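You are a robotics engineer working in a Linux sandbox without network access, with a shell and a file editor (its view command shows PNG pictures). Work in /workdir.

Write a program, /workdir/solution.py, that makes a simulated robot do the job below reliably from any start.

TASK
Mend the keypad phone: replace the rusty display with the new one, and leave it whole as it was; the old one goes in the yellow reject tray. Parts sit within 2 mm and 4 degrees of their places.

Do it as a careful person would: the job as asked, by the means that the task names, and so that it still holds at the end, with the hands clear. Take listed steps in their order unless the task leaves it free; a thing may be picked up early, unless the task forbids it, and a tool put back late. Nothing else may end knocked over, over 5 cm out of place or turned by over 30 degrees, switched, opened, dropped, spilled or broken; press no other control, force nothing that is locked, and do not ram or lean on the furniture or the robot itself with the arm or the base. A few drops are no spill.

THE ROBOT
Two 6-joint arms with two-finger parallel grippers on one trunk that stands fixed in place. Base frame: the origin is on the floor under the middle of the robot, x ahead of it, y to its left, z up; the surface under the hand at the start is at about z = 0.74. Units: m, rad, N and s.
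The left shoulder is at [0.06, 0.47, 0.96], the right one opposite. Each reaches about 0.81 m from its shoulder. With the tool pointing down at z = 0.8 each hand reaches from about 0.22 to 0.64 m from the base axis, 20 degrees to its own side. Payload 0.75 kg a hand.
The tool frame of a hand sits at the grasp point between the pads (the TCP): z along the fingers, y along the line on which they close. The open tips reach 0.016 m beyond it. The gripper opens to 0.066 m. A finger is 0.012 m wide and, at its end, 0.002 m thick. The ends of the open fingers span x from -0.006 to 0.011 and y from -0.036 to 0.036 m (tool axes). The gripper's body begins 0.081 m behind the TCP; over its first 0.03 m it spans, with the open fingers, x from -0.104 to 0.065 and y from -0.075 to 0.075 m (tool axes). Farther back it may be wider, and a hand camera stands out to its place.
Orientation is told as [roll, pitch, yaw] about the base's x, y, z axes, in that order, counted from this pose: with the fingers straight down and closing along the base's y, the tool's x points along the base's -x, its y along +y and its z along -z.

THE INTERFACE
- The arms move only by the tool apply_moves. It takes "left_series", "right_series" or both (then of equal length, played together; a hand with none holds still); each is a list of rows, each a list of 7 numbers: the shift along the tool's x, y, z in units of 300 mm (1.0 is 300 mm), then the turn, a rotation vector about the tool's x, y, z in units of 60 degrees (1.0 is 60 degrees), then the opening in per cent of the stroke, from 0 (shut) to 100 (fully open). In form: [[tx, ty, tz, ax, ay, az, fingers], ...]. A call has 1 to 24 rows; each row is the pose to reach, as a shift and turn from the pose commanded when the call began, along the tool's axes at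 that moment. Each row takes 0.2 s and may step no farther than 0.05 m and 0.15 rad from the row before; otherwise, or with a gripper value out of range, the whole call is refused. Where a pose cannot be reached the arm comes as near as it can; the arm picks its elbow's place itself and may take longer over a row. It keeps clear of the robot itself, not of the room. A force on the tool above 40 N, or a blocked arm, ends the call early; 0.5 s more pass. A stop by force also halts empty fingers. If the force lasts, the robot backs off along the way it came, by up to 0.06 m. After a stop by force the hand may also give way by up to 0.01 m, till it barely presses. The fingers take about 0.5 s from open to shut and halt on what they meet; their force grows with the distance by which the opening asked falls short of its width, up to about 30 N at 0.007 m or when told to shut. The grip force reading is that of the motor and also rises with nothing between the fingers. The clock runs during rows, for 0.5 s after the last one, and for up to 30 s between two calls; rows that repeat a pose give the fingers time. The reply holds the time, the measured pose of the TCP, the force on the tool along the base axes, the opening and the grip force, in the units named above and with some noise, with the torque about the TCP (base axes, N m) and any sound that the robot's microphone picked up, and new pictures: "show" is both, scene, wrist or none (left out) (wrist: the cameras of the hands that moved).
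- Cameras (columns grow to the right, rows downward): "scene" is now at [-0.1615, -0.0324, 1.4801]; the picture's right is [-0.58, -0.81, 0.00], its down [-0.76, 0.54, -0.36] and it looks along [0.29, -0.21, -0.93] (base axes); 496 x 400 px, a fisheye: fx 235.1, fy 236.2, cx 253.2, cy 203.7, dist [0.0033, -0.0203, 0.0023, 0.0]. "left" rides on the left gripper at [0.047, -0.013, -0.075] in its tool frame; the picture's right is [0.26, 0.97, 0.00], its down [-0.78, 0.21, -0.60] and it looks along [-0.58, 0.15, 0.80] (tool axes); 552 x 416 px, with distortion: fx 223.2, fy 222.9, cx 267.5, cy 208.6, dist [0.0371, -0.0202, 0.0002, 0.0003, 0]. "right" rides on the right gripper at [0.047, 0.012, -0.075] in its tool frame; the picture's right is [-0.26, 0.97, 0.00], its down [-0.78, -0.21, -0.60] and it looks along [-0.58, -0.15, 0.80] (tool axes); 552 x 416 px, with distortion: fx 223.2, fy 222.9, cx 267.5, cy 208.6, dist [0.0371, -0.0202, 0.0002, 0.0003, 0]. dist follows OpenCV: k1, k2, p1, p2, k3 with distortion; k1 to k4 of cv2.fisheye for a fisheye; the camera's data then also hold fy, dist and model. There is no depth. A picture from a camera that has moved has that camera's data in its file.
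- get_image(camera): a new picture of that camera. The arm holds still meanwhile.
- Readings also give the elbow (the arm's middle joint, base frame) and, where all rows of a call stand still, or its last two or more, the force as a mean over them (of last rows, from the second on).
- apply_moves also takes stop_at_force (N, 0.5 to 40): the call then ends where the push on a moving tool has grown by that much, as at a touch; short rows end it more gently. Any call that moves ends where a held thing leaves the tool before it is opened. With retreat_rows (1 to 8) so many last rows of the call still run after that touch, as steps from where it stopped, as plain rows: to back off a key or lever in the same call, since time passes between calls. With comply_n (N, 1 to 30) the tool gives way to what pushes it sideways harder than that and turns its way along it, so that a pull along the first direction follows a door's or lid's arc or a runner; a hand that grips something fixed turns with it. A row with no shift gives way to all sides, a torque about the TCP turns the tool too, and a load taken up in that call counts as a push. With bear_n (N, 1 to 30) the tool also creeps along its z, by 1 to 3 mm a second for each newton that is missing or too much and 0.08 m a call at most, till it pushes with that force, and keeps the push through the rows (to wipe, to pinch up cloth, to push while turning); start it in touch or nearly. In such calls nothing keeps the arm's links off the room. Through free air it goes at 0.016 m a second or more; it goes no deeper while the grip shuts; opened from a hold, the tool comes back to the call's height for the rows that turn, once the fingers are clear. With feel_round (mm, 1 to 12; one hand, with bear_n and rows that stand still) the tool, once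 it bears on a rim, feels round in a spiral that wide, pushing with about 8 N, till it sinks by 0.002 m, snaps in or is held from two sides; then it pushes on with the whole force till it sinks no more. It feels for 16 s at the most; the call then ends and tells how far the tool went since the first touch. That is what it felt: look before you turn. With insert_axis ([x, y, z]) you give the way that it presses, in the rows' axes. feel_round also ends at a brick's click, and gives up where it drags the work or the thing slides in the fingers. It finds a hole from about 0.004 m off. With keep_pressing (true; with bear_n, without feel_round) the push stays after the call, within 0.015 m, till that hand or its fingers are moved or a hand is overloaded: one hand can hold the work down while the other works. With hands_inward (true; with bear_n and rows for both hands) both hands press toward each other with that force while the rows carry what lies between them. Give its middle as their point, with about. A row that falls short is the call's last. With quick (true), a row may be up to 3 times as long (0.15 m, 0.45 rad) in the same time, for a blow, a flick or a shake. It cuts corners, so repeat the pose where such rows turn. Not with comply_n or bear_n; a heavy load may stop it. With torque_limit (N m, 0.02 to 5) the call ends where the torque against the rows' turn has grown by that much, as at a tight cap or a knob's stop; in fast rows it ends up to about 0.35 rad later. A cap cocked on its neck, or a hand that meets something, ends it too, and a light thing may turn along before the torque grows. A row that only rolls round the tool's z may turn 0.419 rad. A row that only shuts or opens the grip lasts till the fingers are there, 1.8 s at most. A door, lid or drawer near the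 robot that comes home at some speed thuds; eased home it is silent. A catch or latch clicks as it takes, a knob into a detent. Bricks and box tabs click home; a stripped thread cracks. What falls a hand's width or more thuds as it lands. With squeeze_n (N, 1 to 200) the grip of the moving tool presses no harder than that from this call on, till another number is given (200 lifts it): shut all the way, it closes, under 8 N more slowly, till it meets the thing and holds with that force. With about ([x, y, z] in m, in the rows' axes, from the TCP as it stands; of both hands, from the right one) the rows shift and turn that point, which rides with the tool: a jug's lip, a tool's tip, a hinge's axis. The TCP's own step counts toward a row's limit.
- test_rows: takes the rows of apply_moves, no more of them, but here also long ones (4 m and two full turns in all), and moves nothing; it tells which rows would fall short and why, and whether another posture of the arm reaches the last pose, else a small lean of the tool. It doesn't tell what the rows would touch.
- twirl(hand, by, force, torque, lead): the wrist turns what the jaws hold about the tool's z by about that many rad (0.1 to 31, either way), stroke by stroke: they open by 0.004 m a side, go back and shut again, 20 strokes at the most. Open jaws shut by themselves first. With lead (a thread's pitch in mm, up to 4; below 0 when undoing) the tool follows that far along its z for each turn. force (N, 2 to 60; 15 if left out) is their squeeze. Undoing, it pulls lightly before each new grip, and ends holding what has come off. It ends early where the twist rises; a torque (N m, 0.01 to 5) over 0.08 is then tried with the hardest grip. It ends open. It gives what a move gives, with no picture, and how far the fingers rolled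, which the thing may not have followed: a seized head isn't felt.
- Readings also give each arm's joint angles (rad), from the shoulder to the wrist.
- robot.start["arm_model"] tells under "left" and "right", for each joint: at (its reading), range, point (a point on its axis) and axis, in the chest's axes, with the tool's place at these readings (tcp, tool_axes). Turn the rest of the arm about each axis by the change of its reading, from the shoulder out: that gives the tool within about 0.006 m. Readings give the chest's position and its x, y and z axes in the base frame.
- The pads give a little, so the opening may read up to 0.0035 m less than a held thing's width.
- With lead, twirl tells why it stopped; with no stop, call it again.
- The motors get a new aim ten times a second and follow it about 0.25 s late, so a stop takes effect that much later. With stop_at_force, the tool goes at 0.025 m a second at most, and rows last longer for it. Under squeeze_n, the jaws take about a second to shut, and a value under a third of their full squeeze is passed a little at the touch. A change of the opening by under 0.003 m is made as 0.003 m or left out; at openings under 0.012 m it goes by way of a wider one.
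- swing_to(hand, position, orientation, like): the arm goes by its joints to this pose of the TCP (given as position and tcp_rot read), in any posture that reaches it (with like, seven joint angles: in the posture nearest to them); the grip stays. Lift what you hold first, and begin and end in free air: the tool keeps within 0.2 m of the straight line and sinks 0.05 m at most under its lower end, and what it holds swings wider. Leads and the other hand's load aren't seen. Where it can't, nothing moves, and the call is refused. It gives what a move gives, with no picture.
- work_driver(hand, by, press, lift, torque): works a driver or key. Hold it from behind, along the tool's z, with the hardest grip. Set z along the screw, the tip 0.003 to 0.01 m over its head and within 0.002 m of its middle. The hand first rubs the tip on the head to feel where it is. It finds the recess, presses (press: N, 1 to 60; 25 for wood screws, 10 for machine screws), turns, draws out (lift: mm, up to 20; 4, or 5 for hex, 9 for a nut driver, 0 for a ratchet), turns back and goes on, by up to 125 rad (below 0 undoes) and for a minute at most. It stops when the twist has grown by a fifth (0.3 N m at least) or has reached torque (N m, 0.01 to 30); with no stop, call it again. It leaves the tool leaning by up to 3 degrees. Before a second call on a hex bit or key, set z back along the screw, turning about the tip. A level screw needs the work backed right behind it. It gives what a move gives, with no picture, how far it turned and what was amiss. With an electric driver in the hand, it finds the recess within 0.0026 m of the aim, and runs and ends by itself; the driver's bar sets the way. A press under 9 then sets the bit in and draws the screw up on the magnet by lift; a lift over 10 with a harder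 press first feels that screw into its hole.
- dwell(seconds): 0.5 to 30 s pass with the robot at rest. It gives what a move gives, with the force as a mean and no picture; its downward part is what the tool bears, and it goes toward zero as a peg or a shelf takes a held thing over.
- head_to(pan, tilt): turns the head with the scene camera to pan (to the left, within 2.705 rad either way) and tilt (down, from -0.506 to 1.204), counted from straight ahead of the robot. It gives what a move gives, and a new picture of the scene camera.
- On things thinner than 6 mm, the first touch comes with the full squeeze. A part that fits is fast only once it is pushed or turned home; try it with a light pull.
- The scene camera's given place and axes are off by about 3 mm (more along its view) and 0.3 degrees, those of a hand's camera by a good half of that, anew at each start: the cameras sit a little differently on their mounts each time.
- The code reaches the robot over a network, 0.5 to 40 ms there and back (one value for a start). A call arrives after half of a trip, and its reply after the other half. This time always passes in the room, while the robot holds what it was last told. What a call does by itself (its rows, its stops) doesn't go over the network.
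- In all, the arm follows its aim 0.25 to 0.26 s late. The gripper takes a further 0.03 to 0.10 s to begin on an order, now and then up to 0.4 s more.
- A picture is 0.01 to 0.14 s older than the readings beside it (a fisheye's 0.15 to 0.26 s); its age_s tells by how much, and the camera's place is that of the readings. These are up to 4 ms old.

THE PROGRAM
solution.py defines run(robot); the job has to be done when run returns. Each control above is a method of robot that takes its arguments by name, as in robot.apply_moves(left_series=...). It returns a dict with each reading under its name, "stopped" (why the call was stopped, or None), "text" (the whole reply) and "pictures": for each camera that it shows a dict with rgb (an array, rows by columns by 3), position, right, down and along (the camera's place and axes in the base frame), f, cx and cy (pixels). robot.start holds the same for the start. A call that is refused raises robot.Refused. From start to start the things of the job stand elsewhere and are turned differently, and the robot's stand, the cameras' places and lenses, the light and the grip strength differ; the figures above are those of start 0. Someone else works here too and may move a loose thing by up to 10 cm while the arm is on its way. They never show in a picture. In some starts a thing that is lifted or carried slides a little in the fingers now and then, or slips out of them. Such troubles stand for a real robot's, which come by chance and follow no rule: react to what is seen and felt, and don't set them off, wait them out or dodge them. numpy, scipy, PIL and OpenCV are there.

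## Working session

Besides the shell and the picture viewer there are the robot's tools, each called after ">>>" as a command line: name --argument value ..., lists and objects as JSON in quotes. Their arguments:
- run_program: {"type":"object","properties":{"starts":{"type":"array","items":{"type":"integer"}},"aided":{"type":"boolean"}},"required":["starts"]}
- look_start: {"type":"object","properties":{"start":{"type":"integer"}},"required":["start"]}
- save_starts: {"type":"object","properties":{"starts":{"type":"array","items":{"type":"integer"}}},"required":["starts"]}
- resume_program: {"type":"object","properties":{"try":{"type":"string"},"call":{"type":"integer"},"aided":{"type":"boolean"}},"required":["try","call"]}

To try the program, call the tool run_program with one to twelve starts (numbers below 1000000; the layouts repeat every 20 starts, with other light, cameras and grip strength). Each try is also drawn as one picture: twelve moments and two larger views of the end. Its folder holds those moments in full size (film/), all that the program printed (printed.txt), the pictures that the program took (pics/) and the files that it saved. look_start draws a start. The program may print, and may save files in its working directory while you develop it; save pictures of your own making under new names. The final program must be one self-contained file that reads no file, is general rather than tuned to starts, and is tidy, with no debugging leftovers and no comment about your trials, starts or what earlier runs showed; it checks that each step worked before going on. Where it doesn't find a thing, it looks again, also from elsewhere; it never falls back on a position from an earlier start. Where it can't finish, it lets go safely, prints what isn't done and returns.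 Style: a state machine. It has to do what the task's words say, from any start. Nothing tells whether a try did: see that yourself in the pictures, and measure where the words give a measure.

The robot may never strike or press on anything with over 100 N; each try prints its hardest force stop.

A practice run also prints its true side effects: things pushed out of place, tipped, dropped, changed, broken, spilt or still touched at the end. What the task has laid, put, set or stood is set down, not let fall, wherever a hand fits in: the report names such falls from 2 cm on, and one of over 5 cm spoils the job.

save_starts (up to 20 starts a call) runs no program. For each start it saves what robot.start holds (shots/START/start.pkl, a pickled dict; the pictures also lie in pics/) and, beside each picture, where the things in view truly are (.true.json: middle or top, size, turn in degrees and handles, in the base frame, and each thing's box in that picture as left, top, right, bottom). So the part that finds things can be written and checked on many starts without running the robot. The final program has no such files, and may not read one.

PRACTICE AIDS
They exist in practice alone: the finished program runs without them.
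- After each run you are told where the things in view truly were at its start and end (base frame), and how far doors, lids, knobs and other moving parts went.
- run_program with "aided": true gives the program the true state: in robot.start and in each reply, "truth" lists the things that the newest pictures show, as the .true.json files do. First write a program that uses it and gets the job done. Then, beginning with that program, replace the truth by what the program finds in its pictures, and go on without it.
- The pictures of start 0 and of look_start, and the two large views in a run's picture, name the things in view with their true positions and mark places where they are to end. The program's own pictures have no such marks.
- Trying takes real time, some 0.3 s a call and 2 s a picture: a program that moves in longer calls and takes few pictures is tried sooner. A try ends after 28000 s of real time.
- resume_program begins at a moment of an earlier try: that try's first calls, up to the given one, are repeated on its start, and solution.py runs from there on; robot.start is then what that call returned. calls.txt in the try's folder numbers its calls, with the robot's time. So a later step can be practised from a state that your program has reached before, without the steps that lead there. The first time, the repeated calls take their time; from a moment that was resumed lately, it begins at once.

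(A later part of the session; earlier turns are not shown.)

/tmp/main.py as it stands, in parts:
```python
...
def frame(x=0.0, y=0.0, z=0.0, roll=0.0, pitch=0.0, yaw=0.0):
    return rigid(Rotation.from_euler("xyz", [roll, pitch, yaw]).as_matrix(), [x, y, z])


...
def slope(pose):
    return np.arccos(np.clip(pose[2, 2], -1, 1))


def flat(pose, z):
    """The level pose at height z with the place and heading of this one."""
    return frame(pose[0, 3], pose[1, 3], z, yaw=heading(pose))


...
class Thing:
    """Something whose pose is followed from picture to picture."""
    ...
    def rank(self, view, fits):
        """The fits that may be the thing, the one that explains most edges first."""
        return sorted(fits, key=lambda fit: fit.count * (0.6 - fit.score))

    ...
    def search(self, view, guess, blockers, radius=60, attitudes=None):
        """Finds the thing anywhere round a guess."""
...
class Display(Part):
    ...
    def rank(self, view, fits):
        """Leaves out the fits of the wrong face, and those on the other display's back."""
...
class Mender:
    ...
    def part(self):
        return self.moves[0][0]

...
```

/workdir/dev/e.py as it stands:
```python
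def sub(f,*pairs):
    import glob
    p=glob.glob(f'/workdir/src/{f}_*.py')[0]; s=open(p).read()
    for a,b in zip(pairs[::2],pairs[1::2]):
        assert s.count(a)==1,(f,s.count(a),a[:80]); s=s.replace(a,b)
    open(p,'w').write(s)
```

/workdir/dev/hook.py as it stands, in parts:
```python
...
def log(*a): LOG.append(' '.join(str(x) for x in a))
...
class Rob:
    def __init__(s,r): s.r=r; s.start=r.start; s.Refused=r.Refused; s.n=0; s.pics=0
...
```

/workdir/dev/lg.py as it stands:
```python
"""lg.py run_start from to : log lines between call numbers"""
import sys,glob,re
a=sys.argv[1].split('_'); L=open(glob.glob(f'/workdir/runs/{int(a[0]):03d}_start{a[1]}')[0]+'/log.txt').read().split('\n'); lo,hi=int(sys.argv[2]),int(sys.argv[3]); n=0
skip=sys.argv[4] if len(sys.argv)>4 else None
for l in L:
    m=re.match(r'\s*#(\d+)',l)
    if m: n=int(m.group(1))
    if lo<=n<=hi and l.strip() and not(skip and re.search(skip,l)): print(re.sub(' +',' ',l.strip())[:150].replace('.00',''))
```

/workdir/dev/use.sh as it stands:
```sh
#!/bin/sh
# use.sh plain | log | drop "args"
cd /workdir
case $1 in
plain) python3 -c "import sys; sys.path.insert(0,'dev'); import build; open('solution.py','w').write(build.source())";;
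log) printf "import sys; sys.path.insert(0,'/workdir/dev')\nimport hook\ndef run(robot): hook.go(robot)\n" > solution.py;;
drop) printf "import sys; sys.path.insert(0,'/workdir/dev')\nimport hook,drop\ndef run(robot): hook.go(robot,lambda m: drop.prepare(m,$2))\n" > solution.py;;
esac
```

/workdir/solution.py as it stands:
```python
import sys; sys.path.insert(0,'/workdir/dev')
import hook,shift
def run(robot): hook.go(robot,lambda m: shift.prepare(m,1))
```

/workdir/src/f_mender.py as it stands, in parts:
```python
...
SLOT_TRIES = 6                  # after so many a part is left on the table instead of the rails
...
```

```bash
cd /workdir/dev; python3 - <<'E'
from e import sub
sub('e','''    def __init__(self, name, body):
        self.name, self.body = name, body
''','''    def __init__(self, name, body, kept=KEPT):
        self.name, self.body, self.kept = name, body, kept
''',
'''        return self.score < KEPT
''','''        return self.score < self.kept
''',
'''        for fit in self.rank(view, [fit for fit in fits if fit.count >= 25 and fit.score >= KEPT]):
''','''        good = [fit for fit in fits if fit.count >= 25 and fit.score >= self.kept]
        for fit in self.rank(view, good):
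''')
sub('f','''Thing("rails", RAILS), Thing''','''Thing("rails", RAILS, kept=FOUND), Thing''',
'''        if place is self.rails and self.tries > SLOT_TRIES:
''','''        if self.tries > SLOT_TRIES:
''',
'''            return aside < 11 and above < 6
''','''            return aside < 11 and abs(above) < 6 and slope(part.pose) < 0.12
''')
E
cat > /workdir/dev/table.py <<'E'
"""practice only: tests the fallback that parks parts on the table instead of the rails"""
from hook import *
def prepare(m):
    for p in m.stack: p.slot=None
E
cd ..; cat dev/hook.py | head -80; grep -h "look" -A3 runs/04[345]_start*/log.txt | grep -E "(cover|battery|chassis|board) +ok" | awk '{print}' | python3 -c "
import sys,re,numpy as np
a=[]
for l in sys.stdin:
    m=re.search(r'\[\s*([-\d.]+)\s+([-\d.]+)\s+([-\d.]+) *\|\s*(-?\d+)\s+(-?\d+)',l)
    if m and 750<float(m[3])<760: a.append((np.hypot(int(m[4]),int(m[5])),float(m[3])))
a=np.array(a);print(len(a),np.percentile(a,[0,1,50,99,100],axis=0))"
```

```text
"""wraps the built program with logging"""
from dv import *
import time,os,traceback
LOG=[]; MOT=[]; REC=[]; S={}
def log(*a): LOG.append(' '.join(str(x) for x in a))
def truth(name):
    key={'cover':'battery cover','battery':'blue battery','chassis':'inner chassis','board':'phone board','jig':'front shell','reject tray':'yellow reject tray'}.get(name,name)
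    for t in S.get('truth') or []:
        if t['name']==key or (name=='board' and 'circuit' in t['name']): return f" T{np.round(1000*np.array(t['centre'][:2])).astype(int)} z{t['foot_top_z'][0]*1000:.0f} y{t['yaw']+90:.0f} t{t['tilt']}"
    return ''
class Rob:
    def __init__(s,r): s.r=r; s.start=r.start; s.Refused=r.Refused; s.n=0; s.pics=0
    def __getattr__(s,k):
        def f(**kw):
            s.n+=1; s.pics+=k=='get_image'; rep=getattr(s.r,k)(**kw)
            if rep.get('truth') is not None and k=='get_image': S['truth']=rep['truth']
            for l in rep.get('text','').split('\n'):
                if l.startswith('heard'): log('   ##',l)
            if rep.get('stopped'): log('   ## STOP',rep['stopped'][:150])
            return rep
        return f
def wrap(cls,name,after=None,before=None):
    f=getattr(cls,name)
    def g(self,*a,**k):
        if before: before(self,*a,**k)
        r=f(self,*a,**k)
        if after: after(self,r,*a,**k)
        return r
    g.__name__=name; setattr(cls,name,g)
def took(t,ok,view,fits):
    if not fits: log(f"    #{S['r'].n} {t.name} NO 0/0 n0{truth(t.name)}"); fits=[Fit(t.body,t.pose if t.pose is not None else LEVEL,t.cov,0,0,0)]; return REC.append(dict(n=S['r'].n,k=S['r'].pics,name=t.name,ok=False,body=Shape(*t.body),pose=fits[0].pose,cov=t.cov,score=0,cam=view.pose,pic={k:v for k,v in view.picture.items() if k!='rgb'},blockers=[],hand=S['m'].arm.pose,width=S['m'].arm.width,side=S['m'].arm.side,state=S.get('state'),held=False,truth=S.get('truth')))
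    b=next(f for f in fits if f.pose is t.pose) if ok else min(fits,key=lambda f:f.count*(.6-f.score)-1e3*(f.count>24)); m=S['m']
    log(f"    #{S['r'].n} {t.name}{'^' if isinstance(t,Part) and b.body is t.faces[1] else ''} {'ok' if ok else 'NO'} {b.score:.2f}/{b.count}/{b.firm:.1f} n{len(fits)} {fp(b.pose)}{truth(t.name)}")
    REC.append(dict(n=S['r'].n,k=S['r'].pics,name=t.name,ok=ok,body=Shape(*b.body),pose=b.pose,cov=b.cov,score=b.score,cam=view.pose,pic={k:v for k,v in view.picture.items() if k!='rgb'},blockers=m.blockers(t),hand=m.arm.pose,width=m.arm.width,side=m.arm.side,state=S.get('state'),held=m.grip is not None,truth=S.get('truth')))
wrap(Thing,'take',took)
def st(n):
    def f(m,*a): S['state']=n; log(f"#{S['r'].n} == {n}",*( (m.part.name,'>',m.place.name) if m.moves else ()))
    return f
for n in ('survey','look','pick','lay','insert','press','recover','finish','salvage','rescue','nudge','turn_over','put_aside','refasten'):
    if hasattr(Mender,n): wrap(Mender,n,before=st(n))
for n in ('hover','glide','lift','release','feel','touch_down'):
    if hasattr(Mender,n): wrap(Mender,n,before=lambda m,*a,n=n: log('  --',n))
wrap(Mender,'seat_miss',lambda m,r: log('  miss',f6(r)))
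wrap(Arm,'view',lambda a,v: S.update(view=v))
def seen(a,o):
    m=S['m']
    if o==0 and S['state']=='pick' and m.part in m.inside:
        ft=S['view'].fit(JIG,m.part.pose@inv(m.part.seat),spread(2,.02),m.blockers(m.jig)); log('  seen',m.part.name,'pick',f6(offset(ft.pose@m.part.seat,m.part.pose)),f'{ft.score:.2f}')
wrap(Arm,'set_opening',before=seen)
wrap(Mender,'arrived',lambda m,r: m.place is m.jig and norm((m.part.pose-m.jig.pose)[:2,3])<60 and log('  seen',m.part.name,'look',f6(offset(m.jig.pose@m.part.seat,m.part.pose)),np.array(m.part.misfit(m.jig.pose@m.part.seat)),r))
wrap(Arm,'send',lambda a,r,q,**k: MOT.append((a.side,np.array(q),a.joints.copy(),a.force,sys._getframe(2).f_code.co_name)))
wrap(Mender,'plan',lambda m,r: log('  plan',m.arm.side,f'{slope(r):.2f}','relay' if m.ground is None else '',fp(m.goal)))
def moved(n):
    return lambda a,r,*g,**k: log(f'  {n}',f6(error(g[-1],a.pose)),'f',a.force)
wrap(Arm,'move',moved('move')); wrap(Arm,'steer',moved('steer'))
wrap(Arm,'push',lambda a,r,x,**k: x and log('  push',f'[{x}]',fp(a.pose),'f',a.force))
wrap(Arm,'set_opening',lambda a,r,o: log(f'  open {o} -> {a.width:.1f}',fp(a.pose),'f',a.force))
wrap(Arm,'square',lambda a,r,run,b,s: log('  square',a.side,fp(s),'->',fp(r),'trim',(a.trim*1000).round(0)))
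wrap(Arm,'level',lambda a,r,p,h: log('  level',a.side,f6(error(p,r)),'trim',(a.trim*1000).round(0)))
def go(robot,prepare=None):
    S['r']=r=Rob(robot); t=time.time()
    try:
        S['m']=m=Mender(r)
        M.print=lambda *a: log('PRINT',*a)
        if prepare: prepare(m)
        m.run()
    except Exception: log(traceback.format_exc()); print(traceback.format_exc()[-700:])
    finally:
        open('log.txt','w').write('\n'.join(LOG)+'\n'); pickle.dump(MOT,open('mot.pkl','wb')); pickle.dump(REC,open('rec.pkl','wb'))
wrap(Mender,'free_grasps',lambda m,r,p: p is m.part.pose and log('  grasps',len(r),*[f'{c:.1f} b{m.part.bite(g):.1f} '+fp(g) for c,g in sorted(r,key=lambda e:e[0])[:2]]))
wrap(Mender,'free_pushes',lambda m,r: log('  pushes',len(r),*[f'{c:.1f} {fp(g)} {s.round()}' for c,g,s in sorted(r,key=lambda e:e[0])[:2]]))
wrap(Mender,'put_aside',lambda m,r: log('  aside',m.ground and m.ground.name,fp(m.goal)))
252 [[  1.         750.27      ]
 [  2.23606798 750.5408    ]
 [ 12.04159458 753.69      ]
 [ 32.60272817 755.9225    ]
 [ 36.22154055 756.29      ]]
```

```bash
cd /workdir; printf "import sys; sys.path.insert(0,'/workdir/dev')\nimport hook,table\ndef run(robot): hook.go(robot,table.prepare)\n" > solution.py
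```

```text
(no output)
```

>>> run_program --starts '[0,1,7,9]' --aided true

```text
start 0: the program ran to its end; ended at 621 s after 668 calls; force stops 0; side effects: none; picture: runs/050_start0/film.png
truly, at the start (base frame, m): new display middle [0.464, 0.107, 0.757], turned -99.0 degrees; front shell middle [0.385, -0.11, 0.771], turned -90.0 degrees; battery cover middle [0.385, -0.11, 0.778], turned -90.0 degrees; rejects top [0.305, 0.08, 0.744], turned -87.0 degrees; yellow reject tray middle [0.305, 0.08, 0.751], turned -87.0 degrees; parts board middle [0.355, -0.31, 0.747], turned -90.0 degrees; parts board middle [0.464, 0.107, 0.747], turned -98.0 degrees; yellow small plug middle [0.431, 0.354, 0.744], turned -90.0 degrees; leaflet middle [0.686, -0.011, 0.873], turned -98.0 degrees; orange keypad phone middle [0.546, 0.328, 0.772], turned -90.0 degrees; yellow lead middle [0.289, 0.375, 0.742]; yellow wide plug middle [0.431, 0.396, 0.744], turned -90.0 degrees
truly, at the end (base frame, m): new display middle [0.464, 0.107, 0.757], turned -99.0 degrees; blue battery middle [0.335, -0.018, 0.743], turned -89.0 degrees; front shell middle [0.385, -0.11, 0.771], turned -90.0 degrees; inner chassis middle [0.385, -0.11, 0.779], turned -89.0 degrees; battery cover middle [0.429, -0.009, 0.748], turned -88.0 degrees; rejects top [0.305, 0.08, 0.744], turned -87.0 degrees; yellow lead middle [0.289, 0.375, 0.742]; parts board middle [0.355, -0.31, 0.747], turned -90.0 degrees; yellow wide plug middle [0.431, 0.396, 0.744], turned -90.0 degrees; yellow small plug middle [0.431, 0.354, 0.744], turned -90.0 degrees; brown pin plug middle [0.435, 0.472, 0.744], turned -90.0 degrees; orange keypad phone middle [0.546, 0.328, 0.772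], turned -90.0 degrees; purple phone middle [0.567, 0.416, 0.772], turned -90.0 degrees; green phone middle [0.564, 0.504, 0.772], turned -90.0 degrees; yellow reject tray middle [0.305, 0.08, 0.751], turned -87.0 degrees; parts board middle [0.464, 0.107, 0.747], turned -98.0 degrees

start 1: the program ran to its end; ended at 436 s after 418 calls; force stops 0; side effects: none; picture: runs/050_start1/film.png
truly, at the start (base frame, m): new display middle [0.517, 0.182, 0.757], turned -116.0 degrees; front shell middle [0.485, -0.06, 0.771], turned -90.0 degrees; battery cover middle [0.485, -0.06, 0.778], turned -90.0 degrees; rejects top [0.419, 0.047, 0.744], turned -173.0 degrees; yellow reject tray middle [0.419, 0.047, 0.751], turned -173.0 degrees; parts board middle [0.517, 0.182, 0.747], turned -115.0 degrees; parts board middle [0.455, -0.26, 0.747], turned -90.0 degrees; yellow lead middle [0.389, 0.425, 0.742]
truly, at the end (base frame, m): new display middle [0.517, 0.182, 0.757], turned -116.0 degrees; phone board middle [0.485, -0.06, 0.775], turned -90.0 degrees; blue battery middle [0.297, 0.048, 0.743], turned -88.0 degrees; front shell middle [0.485, -0.06, 0.771], turned -90.0 degrees; inner chassis middle [0.464, -0.122, 0.752], turned 88.0 degrees; battery cover middle [0.311, -0.083, 0.748], turned -178.0 degrees; rejects top [0.419, 0.047, 0.744], turned -173.0 degrees; yellow lead middle [0.389, 0.425, 0.742]; parts board middle [0.455, -0.26, 0.747], turned -90.0 degrees; parts board middle [0.517, 0.182, 0.747], turned -115.0 degrees; orange keypad phone middle [0.646, 0.378, 0.772], turned -90.0 degrees; purple phone middle [0.667, 0.466, 0.772], turned -90.0 degrees; yellow reject tray middle [0.419, 0.047, 0.751], turned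 -173.0 degrees; green phone middle [0.664, 0.554, 0.772], turned -90.0 degrees

start 7: the program ran to its end; ended at 698 s after 706 calls; force stops 0; side effects: none; picture: runs/050_start7/film.png
truly, at the start (base frame, m): new display middle [0.426, 0.137, 0.757], turned -100.0 degrees; front shell middle [0.435, -0.11, 0.771], turned -90.0 degrees; battery cover middle [0.435, -0.11, 0.778], turned -90.0 degrees; rejects top [0.374, 0.009, 0.744], turned -84.0 degrees; parts board middle [0.426, 0.137, 0.747], turned -99.0 degrees; parts board middle [0.405, -0.31, 0.747], turned -90.0 degrees; yellow reject tray middle [0.374, 0.009, 0.751], turned -84.0 degrees; leaflet middle [0.661, -0.188, 0.873], turned -89.0 degrees; yellow lead middle [0.339, 0.375, 0.742]; yellow wide plug middle [0.481, 0.396, 0.744], turned -90.0 degrees; orange keypad phone middle [0.596, 0.328, 0.772], turned -90.0 degrees
truly, at the end (base frame, m): new display middle [0.426, 0.137, 0.757], turned -100.0 degrees; phone board middle [0.495, -0.167, 0.746], turned -90.0 degrees; blue battery middle [0.275, -0.027, 0.743], turned -89.0 degrees; front shell middle [0.435, -0.11, 0.771], turned -90.0 degrees; inner chassis middle [0.273, 0.079, 0.745], turned -29.0 degrees; battery cover middle [0.276, -0.122, 0.748], turned -179.0 degrees; rusty display middle [0.456, -0.11, 0.771], turned -90.0 degrees; rejects top [0.374, 0.009, 0.744], turned -84.0 degrees; yellow lead middle [0.339, 0.375, 0.742]; parts board middle [0.402, -0.322, 0.747], turned -91.0 degrees; yellow wide plug middle [0.481, 0.396, 0.744], turned -90.0 degrees; yellow small plug middle [0.481, 0.354, 0.744], turned -90.0 degrees; brown pin plug middle [0.485, 0.472, 0.744], turned -90.0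 degrees; orange keypad phone middle [0.596, 0.328, 0.772], turned -90.0 degrees; parts board middle [0.426, 0.137, 0.747], turned -99.0 degrees; purple phone middle [0.617, 0.416, 0.772], turned -90.0 degrees

start 9: the program ran to its end; ended at 570 s after 676 calls; force stops 0; side effects: none; picture: runs/050_start9/film.png
truly, at the start (base frame, m): new display middle [0.493, 0.017, 0.757], turned -75.0 degrees; front shell middle [0.435, -0.21, 0.771], turned -90.0 degrees; battery cover middle [0.435, -0.21, 0.778], turned -90.0 degrees; rejects top [0.355, -0.02, 0.744], turned -87.0 degrees; yellow reject tray middle [0.355, -0.02, 0.751], turned -87.0 degrees; parts board middle [0.405, -0.41, 0.747], turned -90.0 degrees; parts board middle [0.493, 0.017, 0.747], turned -74.0 degrees; leaflet middle [0.673, -0.197, 0.873], turned -91.0 degrees; yellow lead middle [0.339, 0.275, 0.742]; orange keypad phone middle [0.596, 0.228, 0.772], turned -90.0 degrees; brown pin plug middle [0.485, 0.372, 0.744], turned -90.0 degrees; purple phone middle [0.617, 0.316, 0.772], turned -90.0 degrees
truly, at the end (base frame, m): front shell middle [0.435, -0.21, 0.771], turned -90.0 degrees; inner chassis middle [0.435, -0.21, 0.777], turned -90.0 degrees; battery cover middle [0.435, -0.21, 0.778], turned -89.0 degrees; rusty display middle [0.355, -0.021, 0.746], turned -87.0 degrees; rejects top [0.356, -0.02, 0.744], turned -87.0 degrees; parts board middle [0.405, -0.41, 0.747], turned -90.0 degrees; yellow lead middle [0.339, 0.275, 0.742]; brown pin plug middle [0.485, 0.372, 0.744], turned -90.0 degrees; yellow wide plug middle [0.48, 0.296, 0.744], turned -90.0 degrees; yellow small plug middle [0.481, 0.254, 0.744], turned -90.0 degrees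; green phone middle [0.614, 0.404, 0.772], turned -90.0 degrees; purple phone middle [0.617, 0.316, 0.772], turned -90.0 degrees; orange keypad phone middle [0.596, 0.228, 0.772], turned -90.0 degrees; leaflet middle [0.673, -0.197, 0.873], turned -91.0 degrees; yellow reject tray middle [0.356, -0.02, 0.751], turned -87.0 degrees
```

```bash
cd /workdir; python3 dev/sm.py 50 | cut -c1-900
```

```text
050_0  cov:L bat:L cha:LLLLLLLLLLLLLLLLLLLL END#665 !!!!!!!!
050_1  cov:L bat:L cha:LLLL<SLIP>#219LLLL<there is no free place to lay it>#361<there is no free place to lay it>#364<there is no free place to lay it>#367<there is no free place to lay it>#370<there is no free place to lay it>#373<there is no free place to lay it>#376<there is no free place to lay it>#379<there is no free place to lay it>#382<there is no free place to lay it>#385<there is no free place to lay it>#388<there is no free place to lay it>#391<there is no free place to lay it> END#394 !!!!!!!!
050_7  cov:L bat:L cha:L boa:LLLLLLSLSLSLLLLNSLSLSLSLSLSLSL END#703 !!!!!!!
050_9  cov:L bat:L<SLIP>#71L cha:L boa:L rus:L new:Ig boa:Ig cha:IgP bat:Ig cov:IggP END#673 
```

View /workdir/runs/050_start0/film.png

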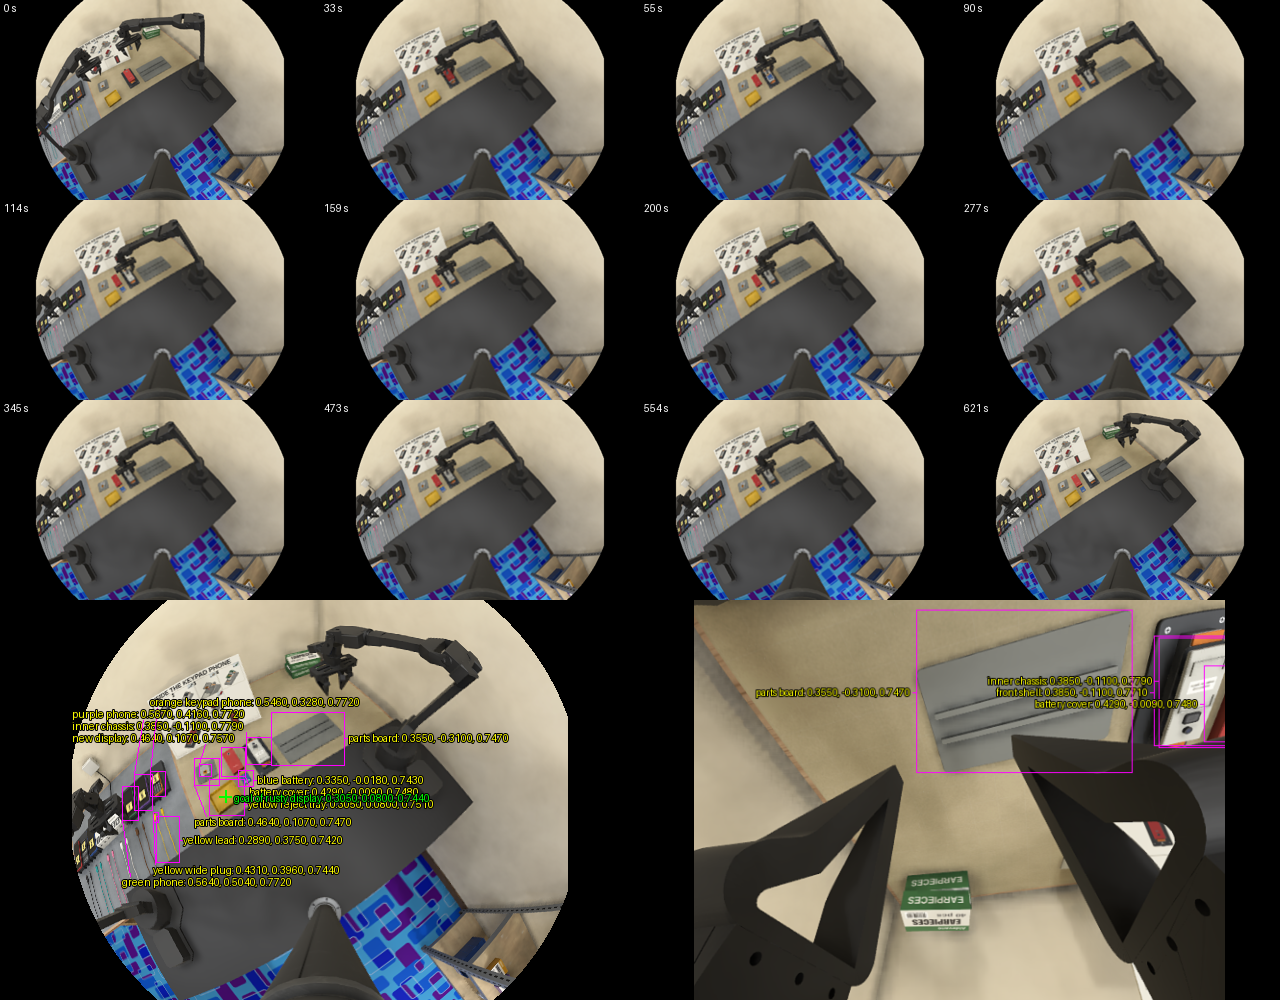

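```bash
cd /workdir/dev; python3 - <<'E'
from e import sub
sub('f','''        if self.tries > SLOT_TRIES:
''','''        if place is self.rails and self.tries > SLOT_TRIES:
''')
E
cd ..; printf "import sys; sys.path.insert(0,'/workdir/dev')\nimport hook,shift\ndef run(robot): hook.go(robot,lambda m: shift.prepare(m,1))\n" > solution.py
```

```text
(no output)
```

>>> run_program --starts '[2,13,14,15,16]' --aided true

```text
start 2: the program ran to its end; ended at 765 s after 828 calls; force stops 0; side effects: none; picture: runs/051_start2/film.png
truly, at the start (base frame, m): new display middle [0.479, 0.134, 0.757], turned -94.0 degrees; front shell middle [0.385, -0.06, 0.771], turned -90.0 degrees; battery cover middle [0.385, -0.06, 0.778], turned -90.0 degrees; rejects top [0.305, 0.13, 0.744], turned -87.0 degrees; yellow reject tray middle [0.305, 0.13, 0.751], turned -87.0 degrees; parts board middle [0.479, 0.134, 0.747], turned -93.0 degrees; parts board middle [0.355, -0.26, 0.747], turned -90.0 degrees; leaflet middle [0.672, 0.06, 0.873], turned -91.0 degrees; yellow small plug middle [0.431, 0.404, 0.744], turned -90.0 degrees; orange keypad phone middle [0.546, 0.378, 0.772], turned -90.0 degrees; yellow lead middle [0.289, 0.425, 0.742]; yellow wide plug middle [0.431, 0.446, 0.744], turned -90.0 degrees; purple phone middle [0.567, 0.466, 0.772], turned -90.0 degrees; brown pin plug middle [0.435, 0.522, 0.744], turned -90.0 degrees
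truly, at the end (base frame, m): new display middle [0.406, -0.06, 0.771], turned -90.0 degrees; front shell middle [0.385, -0.06, 0.771], turned -90.0 degrees; battery cover middle [0.385, -0.06, 0.778], turned -91.0 degrees; rusty display middle [0.306, 0.13, 0.746], turned -87.0 degrees; rejects top [0.305, 0.13, 0.744], turned -87.0 degrees; yellow lead middle [0.289, 0.425, 0.742]; yellow small plug middle [0.431, 0.404, 0.744], turned -90.0 degrees; yellow wide plug middle [0.431, 0.446, 0.744], turned -90.0 degrees; parts board middle [0.355, -0.26, 0.747], turned -90.0 degrees; brown pin plug middle [0.435, 0.522, 0.744], turned -90.0 degrees; orange keypad phone middle [0.546, 0.378, 0.772], turned -90.0 degrees; purple phone middle [0.567, 0.466, 0.772], turned -90.0 degrees; yellow reject tray middle [0.305, 0.13, 0.751], turned -87.0 degrees; green phone middle [0.564, 0.554, 0.772], turned -90.0 degrees; parts board middle [0.479, 0.134, 0.747], turned -93.0 degrees

start 13: the program ran to its end; ended at 821 s after 839 calls; force stops 0; side effects: none; picture: runs/051_start13/film.png
truly, at the start (base frame, m): new display middle [0.422, 0.195, 0.757], turned -125.0 degrees; front shell middle [0.435, -0.06, 0.771], turned -90.0 degrees; battery cover middle [0.435, -0.06, 0.778], turned -90.0 degrees; rejects top [0.372, 0.066, 0.744], turned 6.0 degrees; parts board middle [0.405, -0.26, 0.747], turned -90.0 degrees; yellow reject tray middle [0.372, 0.066, 0.751], turned 6.0 degrees; leaflet middle [0.714, -0.122, 0.873], turned -103.0 degrees; parts board middle [0.422, 0.195, 0.747], turned -124.0 degrees
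truly, at the end (base frame, m): new display middle [0.456, -0.06, 0.771], turned -90.0 degrees; front shell middle [0.435, -0.06, 0.771], turned -90.0 degrees; battery cover middle [0.435, -0.06, 0.778], turned -90.0 degrees; rusty display middle [0.374, 0.064, 0.746], turned -173.0 degrees; rejects top [0.376, 0.066, 0.744], turned 6.0 degrees; yellow lead middle [0.339, 0.425, 0.742]; parts board middle [0.405, -0.26, 0.747], turned -90.0 degrees; yellow small plug middle [0.481, 0.404, 0.744], turned -90.0 degrees; yellow wide plug middle [0.48, 0.446, 0.744], turned -90.0 degrees; parts board middle [0.422, 0.195, 0.747], turned -124.0 degrees; orange keypad phone middle [0.596, 0.378, 0.772], turned -90.0 degrees; purple phone middle [0.617, 0.466, 0.772], turned -90.0 degrees; green phone middle [0.614, 0.554, 0.772], turned -90.0 degrees; yellow reject tray middle [0.376, 0.066, 0.751], turned 6.0 degrees

start 14: the program ran to its end; ended at 698 s after 725 calls; force stops 0; side effects: none; picture: runs/051_start14/film.png
truly, at the start (base frame, m): new display middle [0.431, 0.076, 0.757], turned -97.0 degrees; front shell middle [0.385, -0.11, 0.771], turned -90.0 degrees; battery cover middle [0.385, -0.11, 0.778], turned -90.0 degrees; rejects top [0.305, 0.08, 0.744], turned -87.0 degrees; yellow reject tray middle [0.305, 0.08, 0.751], turned -87.0 degrees; parts board middle [0.431, 0.076, 0.747], turned -96.0 degrees; parts board middle [0.355, -0.31, 0.747], turned -90.0 degrees; leaflet middle [0.643, -0.088, 0.873], turned -95.0 degrees; yellow small plug middle [0.431, 0.354, 0.744], turned -90.0 degrees; orange keypad phone middle [0.546, 0.328, 0.772], turned -90.0 degrees; yellow lead middle [0.289, 0.375, 0.742]; yellow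 wide plug middle [0.431, 0.396, 0.744], turned -90.0 degrees
truly, at the end (base frame, m): new display middle [0.406, -0.11, 0.771], turned -90.0 degrees; front shell middle [0.385, -0.11, 0.771], turned -90.0 degrees; battery cover middle [0.385, -0.11, 0.778], turned -90.0 degrees; rusty display middle [0.308, 0.082, 0.746], turned -65.0 degrees; rejects top [0.305, 0.08, 0.744], turned -87.0 degrees; yellow lead middle [0.289, 0.375, 0.742]; parts board middle [0.355, -0.31, 0.747], turned -90.0 degrees; orange keypad phone middle [0.546, 0.328, 0.772], turned -90.0 degrees; purple phone middle [0.567, 0.416, 0.772], turned -90.0 degrees; green phone middle [0.564, 0.504, 0.772], turned -90.0 degrees; yellow reject tray middle [0.305, 0.08, 0.751], turned -87.0 degrees; parts board middle [0.431, 0.076, 0.747], turned -96.0 degrees

start 15: the program ran to its end; ended at 717 s after 715 calls; force stops 0; side effects: none; picture: runs/051_start15/film.png
truly, at the start (base frame, m): new display middle [0.476, 0.085, 0.757], turned -76.0 degrees; front shell middle [0.385, -0.11, 0.771], turned -90.0 degrees; battery cover middle [0.385, -0.11, 0.778], turned -90.0 degrees; rejects top [0.305, 0.08, 0.744], turned -87.0 degrees; parts board middle [0.355, -0.31, 0.747], turned -90.0 degrees; yellow reject tray middle [0.305, 0.08, 0.751], turned -87.0 degrees; parts board middle [0.476, 0.085, 0.747], turned -75.0 degrees; leaflet middle [0.694, -0.094, 0.873], turned -85.0 degrees; yellow lead middle [0.289, 0.375, 0.742]
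truly, at the end (base frame, m): new display middle [0.406, -0.11, 0.771], turned -90.0 degrees; front shell middle [0.385, -0.11, 0.771], turned -90.0 degrees; battery cover middle [0.385, -0.11, 0.778], turned -90.0 degrees; rusty display middle [0.309, 0.078, 0.746], turned -86.0 degrees; rejects top [0.305, 0.075, 0.744], turned -87.0 degrees; yellow lead middle [0.289, 0.375, 0.742]; parts board middle [0.355, -0.31, 0.747], turned -90.0 degrees; orange keypad phone middle [0.546, 0.328, 0.772], turned -90.0 degrees; purple phone middle [0.567, 0.416, 0.772], turned -90.0 degrees; green phone middle [0.564, 0.504, 0.772], turned -90.0 degrees; yellow reject tray middle [0.305, 0.075, 0.751], turned -87.0 degrees; parts board middle [0.476, 0.085, 0.747], turned -75.0 degrees

start 16: the program ran to its end; ended at 696 s after 711 calls; force stops 0; side effects: none; picture: runs/051_start16/film.png
truly, at the start (base frame, m): new display middle [0.467, 0.061, 0.757], turned -82.0 degrees; front shell middle [0.385, -0.11, 0.771], turned -90.0 degrees; battery cover middle [0.385, -0.11, 0.778], turned -90.0 degrees; rejects top [0.305, 0.08, 0.744], turned -87.0 degrees; yellow reject tray middle [0.305, 0.08, 0.751], turned -87.0 degrees; parts board middle [0.355, -0.31, 0.747], turned -90.0 degrees; parts board middle [0.467, 0.061, 0.747], turned -81.0 degrees; yellow lead middle [0.289, 0.375, 0.742]; orange keypad phone middle [0.546, 0.328, 0.772], turned -90.0 degrees; leaflet middle [0.652, 0.004, 0.873], turned -84.0 degrees; purple phone middle [0.567, 0.416, 0.772], turned -90.0 degrees
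truly, at the end (base frame, m): new display middle [0.406, -0.11, 0.771], turned -90.0 degrees; phone board middle [0.385, -0.11, 0.775], turned -90.0 degrees; front shell middle [0.385, -0.11, 0.771], turned -90.0 degrees; battery cover middle [0.385, -0.11, 0.778], turned -90.0 degrees; rusty display middle [0.305, 0.081, 0.746], turned -41.0 degrees; rejects top [0.305, 0.08, 0.744], turned -87.0 degrees; yellow lead middle [0.289, 0.375, 0.742]; parts board middle [0.355, -0.31, 0.747], turned -90.0 degrees; orange keypad phone middle [0.546, 0.328, 0.772], turned -90.0 degrees; purple phone middle [0.567, 0.416, 0.772], turned -90.0 degrees; green phone middle [0.564, 0.504, 0.772], turned -90.0 degrees; yellow reject tray middle [0.305, 0.08, 0.751], turned -87.0 degrees; parts board middle [0.467, 0.061, 0.747], turned -81.0 degrees
```

```bash
cd /workdir; cat > dev/far.py <<'E'
"""practice only: lays the cover beyond the rails and offsets the belief of where it is"""
from hook import *
def prepare(m):
    lay=m.lay; done=[]
    def lay2():
        if done: return lay()
        done.append(1); m.ground=None; m.goal=frame(-117,-410,0)@flat(m.jig.pose,TABLE)
        r=lay(); m.part.pose=frame(13,87)@m.part.pose; log('PRINT belief: SHIFT cover'); return r
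    m.lay=lay2
E
printf "import sys; sys.path.insert(0,'/workdir/dev')\nimport hook,far\ndef run(robot): hook.go(robot,far.prepare)\n" > solution.py
```

```text
(no output)
```

>>> run_program --starts '[7,8]' --aided true

```text
start 7: the program ran to its end; ended at 694 s after 790 calls; force stops 0; side effects: none; picture: runs/052_start7/film.png
truly, at the start (base frame, m): new display middle [0.426, 0.137, 0.757], turned -100.0 degrees; front shell middle [0.435, -0.11, 0.771], turned -90.0 degrees; battery cover middle [0.435, -0.11, 0.778], turned -90.0 degrees; rejects top [0.374, 0.009, 0.744], turned -84.0 degrees; parts board middle [0.426, 0.137, 0.747], turned -99.0 degrees; parts board middle [0.405, -0.31, 0.747], turned -90.0 degrees; yellow reject tray middle [0.374, 0.009, 0.751], turned -84.0 degrees; leaflet middle [0.661, -0.188, 0.873], turned -89.0 degrees; yellow lead middle [0.339, 0.375, 0.742]; yellow wide plug middle [0.481, 0.396, 0.744], turned -90.0 degrees; orange keypad phone middle [0.596, 0.328, 0.772], turned -90.0 degrees
truly, at the end (base frame, m): new display middle [0.456, -0.11, 0.771], turned -90.0 degrees; front shell middle [0.435, -0.11, 0.771], turned -90.0 degrees; battery cover middle [0.435, -0.11, 0.778], turned -90.0 degrees; rusty display middle [0.374, 0.01, 0.746], turned -84.0 degrees; rejects top [0.374, 0.009, 0.744], turned -84.0 degrees; yellow lead middle [0.339, 0.375, 0.742]; parts board middle [0.405, -0.309, 0.747], turned -90.0 degrees; orange keypad phone middle [0.596, 0.328, 0.772], turned -90.0 degrees; parts board middle [0.426, 0.137, 0.747], turned -99.0 degrees; purple phone middle [0.617, 0.416, 0.772], turned -90.0 degrees; green phone middle [0.614, 0.504, 0.772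], turned -90.0 degrees; leaflet middle [0.661, -0.188, 0.873], turned -89.0 degrees

start 8: the program ran to its end; ended at 618 s after 645 calls; force stops 0; side effects: none; picture: runs/052_start8/film.png
truly, at the start (base frame, m): new display middle [0.524, 0.05, 0.757], turned -76.0 degrees; front shell middle [0.435, -0.06, 0.771], turned -90.0 degrees; battery cover middle [0.435, -0.06, 0.778], turned -90.0 degrees; rejects top [0.355, 0.13, 0.744], turned -87.0 degrees; parts board middle [0.405, -0.26, 0.747], turned -90.0 degrees; yellow reject tray middle [0.355, 0.13, 0.751], turned -87.0 degrees; parts board middle [0.524, 0.05, 0.747], turned -75.0 degrees; yellow lead middle [0.339, 0.425, 0.742]; leaflet middle [0.709, 0.039, 0.873], turned -88.0 degrees; orange keypad phone middle [0.596, 0.378, 0.772], turned -90.0 degrees
truly, at the end (base frame, m): new display middle [0.456, -0.06, 0.771], turned -90.0 degrees; phone board middle [0.435, -0.06, 0.775], turned -90.0 degrees; front shell middle [0.435, -0.06, 0.771], turned -90.0 degrees; battery cover middle [0.435, -0.06, 0.778], turned -90.0 degrees; rusty display middle [0.357, 0.13, 0.746], turned -87.0 degrees; rejects top [0.355, 0.13, 0.744], turned -87.0 degrees; yellow lead middle [0.339, 0.425, 0.742]; yellow small plug middle [0.481, 0.404, 0.744], turned -90.0 degrees; parts board middle [0.405, -0.26, 0.747], turned -90.0 degrees; yellow reject tray middle [0.355, 0.13, 0.751], turned -87.0 degrees; orange keypad phone middle [0.596, 0.378, 0.772], turned -90.0 degrees; purple phone middle [0.617, 0.466, 0.772], turned -90.0 degrees; green phone middle [0.614, 0.554, 0.772], turned -90.0 degrees
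```

```bash
cd /workdir; python3 dev/sm.py 52; python3 dev/sm.py 51; python3 dev/lg.py 52_7 40 110 '^\s*(move|steer|open|seen|--|level|square)' | cut -c1-120; dev/use.sh plain; python3 -c "import solution"; wc solution.py; awk 'length>100' solution.py; python3 -m pyflakes solution.py 2>/dev/null; grep -n "print(" solution.py; grep -n -i -E "start [0-9]|trial|run [0-9]|debug|todo|open\(|truth" solution.py
```

```text
052_7  cov:L<SHIFT cover>L bat:L cha:L boa:L rus:L new:LIg boa:Ig cha:LIggP bat:Ig cov:IgggP END#787 
052_8  cov:L<SHIFT cover>L bat:L cha:L boa:L rus:LL new:LIg boa:Ig cha:IgP bat:Ig cov:IgP END#642 
051_2  cov:<SHIFT [70.  3.]>L<lost sight of rails>#46L bat:L cha:L boa:L rus:L<SHIFT [-44. -37.]>L<lost sight of reject tray>#252LL new:<SHIFT [31. 85.]><other hand's camera does not show >#323LIg boa:Ig cha:<SHIFT [28. 55.]><lost sight of chassis>#567IgP bat:Ig cov:<SHIFT [ 70. -30.]><lost sight of cover>#700IgP END#825 
051_13  cov:<SHIFT [ 65. -36.]>L<lost sight of rails>#51SL bat:L cha:L boa:L rus:L<SHIFT [-88. -16.]>L<lost sight of reject tray>#260LL new:<SHIFT [ 15. -72.]>LIg boa:Ig cha:<SHIFT [-40.  71.]><lost sight of chassis>#480IgIgP bat:Ig cov:<SHIFT [46. 28.]><lost sight of cover>#730IgP END#836 
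051_14  cov:<SHIFT [-22.  86.]>L<lost sight of rails>#49L bat:L cha:L boa:L rus:<SHIFT [ 12. -55.]>L<lost sight of reject tray>#231LL new:<SHIFT [ 39. -72.]><other hand's camera does not show >#306LIg boa:Ig cha:<SHIFT [ 65. -30.]><lost sight of chassis>#484IgP bat:Ig cov:<SHIFT [ 13. -79.]><lost sight of cover>#614IgP END#722 
051_15  cov:<SHIFT [-31.  57.]>L<lost sight of rails>#46SL bat:L cha:L boa:L rus:<SHIFT [ 79. -42.]>L<lost sight of reject tray>#202L<lost sight of rusty display>#240L new:<SHIFT [-74. -64.]><other hand's camera does not show >#301LIg boa:Ig<SLIP>#446 cha:<SHIFT [94. -9.]><lost sight of chassis>#458IgP bat:Ig cov:<SHIFT [-80.  38.]><lost sight of cover>#618IgP END#712 
051_16  cov:<SHIFT [ 57. -62.]>L<lost sight of rails>#71L bat:L cha:L boa:L rus:<SHIFT [-31. -46.]>L<lost sight of reject tray>#237LL new:<SHIFT [74. 53.]><other hand's camera does not show >#299LIg boa:Ig cha:<SHIFT [-80. -41.]><lost sight of chassis>#449I<SLIP>#473IgP bat:Ig cov:<SHIFT [ 61. -14.]><lost sight of cover>#615IgP END#708 
#47 == look cover > rails
#50 cover NO 0/0 n0 T[ 323 -528] z740 y0 t0
#50 cover NO 0/0 n0 T[ 323 -528] z740 y0 t0
#52 cover ok 1/179/0.9 n7 [316.80 -534.25 730.50 | 2 33 -43] T[ 323 -528] z740 y0 t0
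#55 cover ok 1/186/0.9 n9 [317.83 -528.60 735.29 | -9 21 -29] T[ 323 -528] z740 y0 t0
#55 == pick cover > rails
plan right 0 [397.38 -398.69 754.28 | 0 -0 -27]
#58 cover ok 1/186/0.9 n1 [316.92 -528.40 738.16 | -3 7 -27] T[ 323 -528] z740 y0 t0
#60 cover ok 1/186/0.9 n1 [316.67 -528.46 738.58 | -1 6 -28] T[ 323 -528] z740 y0 t0
#62 cover ok 1/182/0.9 n1 [317.51 -528.28 738.75 | -2 7 -28] T[ 323 -528] z740 y0 t0
#64 cover ok 1/180/0.9 n1 [317.18 -528.05 739.43 | 0 4 -27] T[ 323 -528] z740 y0 t0
#66 cover ok 0.98/181/0.9 n1 [316.90 -528.09 739.42 | 2 4 -27] T[ 323 -528] z740 y0 t0
#68 cover ok 1/162/0.9 n1 [316.87 -528.93 739.78 | 0 5 -34] T[ 323 -529] z740 y0 t0
#70 == lay cover > rails
#73 cover ok 1/162/0.9 n1 [396.41 -399.45 797.55 | 3 -4 -29] T[ 402 -395] z799 y0 t0
#82 == look cover > rails
#84 cover ok 1/186/0.9 n12 [397.64 -399.77 751.22 | -9 16 -23] T[ 403 -394] z755 y0 t0
#85 rails ok 0.97/80/0.8 n1 [401.06 -315.67 738.10 | -2 0 -26]
#85 == look battery > rails
#87 battery ok 0.97/118/0.9 n2 [417.74 -116.87 777.44 | 8 3 -28] T[ 419 -109] z778 y0 t0
#87 == pick battery > rails
plan right 0 [400.51 -336.63 753.14 | -2 0 -26]
#90 battery ok 0.97/118/0.9 n1 [417.48 -115.79 778.02 | 9 7 -28] T[ 419 -109] z778 y0 t0
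#92 battery ok 0.97/117/0.9 n1 [417.37 -115.81 778.35 | 8 4 -27] T[ 419 -109] z778 y0 t0
#94 battery ok 0.97/118/0.9 n1 [417.28 -115.36 778.31 | 10 3 -26] T[ 419 -109] z778 y0 t0
#96 battery ok 0.97/118/0.8 n1 [417.16 -115.72 778.43 | 10 2 -26] T[ 419 -109] z778 y0 t0
#98 battery ok 0.97/117/0.8 n1 [417.32 -115.80 778.37 | 10 1 -26] T[ 419 -109] z778 y0 t0
#100 battery ok 0.97/117/0.9 n1 [417.39 -115.81 778.35 | 11 1 -26] T[ 419 -109] z778 y0 t0
#102 battery ok 0.96/116/0.8 n1 [417.31 -115.91 778.35 | 11 1 -25] T[ 419 -109] z778 y0 t0
#104 battery ok 1/95/0.9 n1 [417.66 -115.38 778.47 | 12 2 -25] T[ 420 -109] z778 y0 t0
#106 == lay battery > rails
#109 battery ok 0.85/95/0.7 n1 [400.65 -338.14 798.49 | 2 5 -28] T[ 406 -333] z800 y0 t0
#109 rails ok 1/31/0.7 n1 [400.06 -315.46 739.63 | -3 3 -25]
 1659 10030 80301 solution.py
971:                print(f"{self.part.name} to {self.place.name}: {trouble}")
1185:            print(f"the hands are not clear: {trouble}")
1187:            print(f"not done: {part.name} to {place.name}")
```

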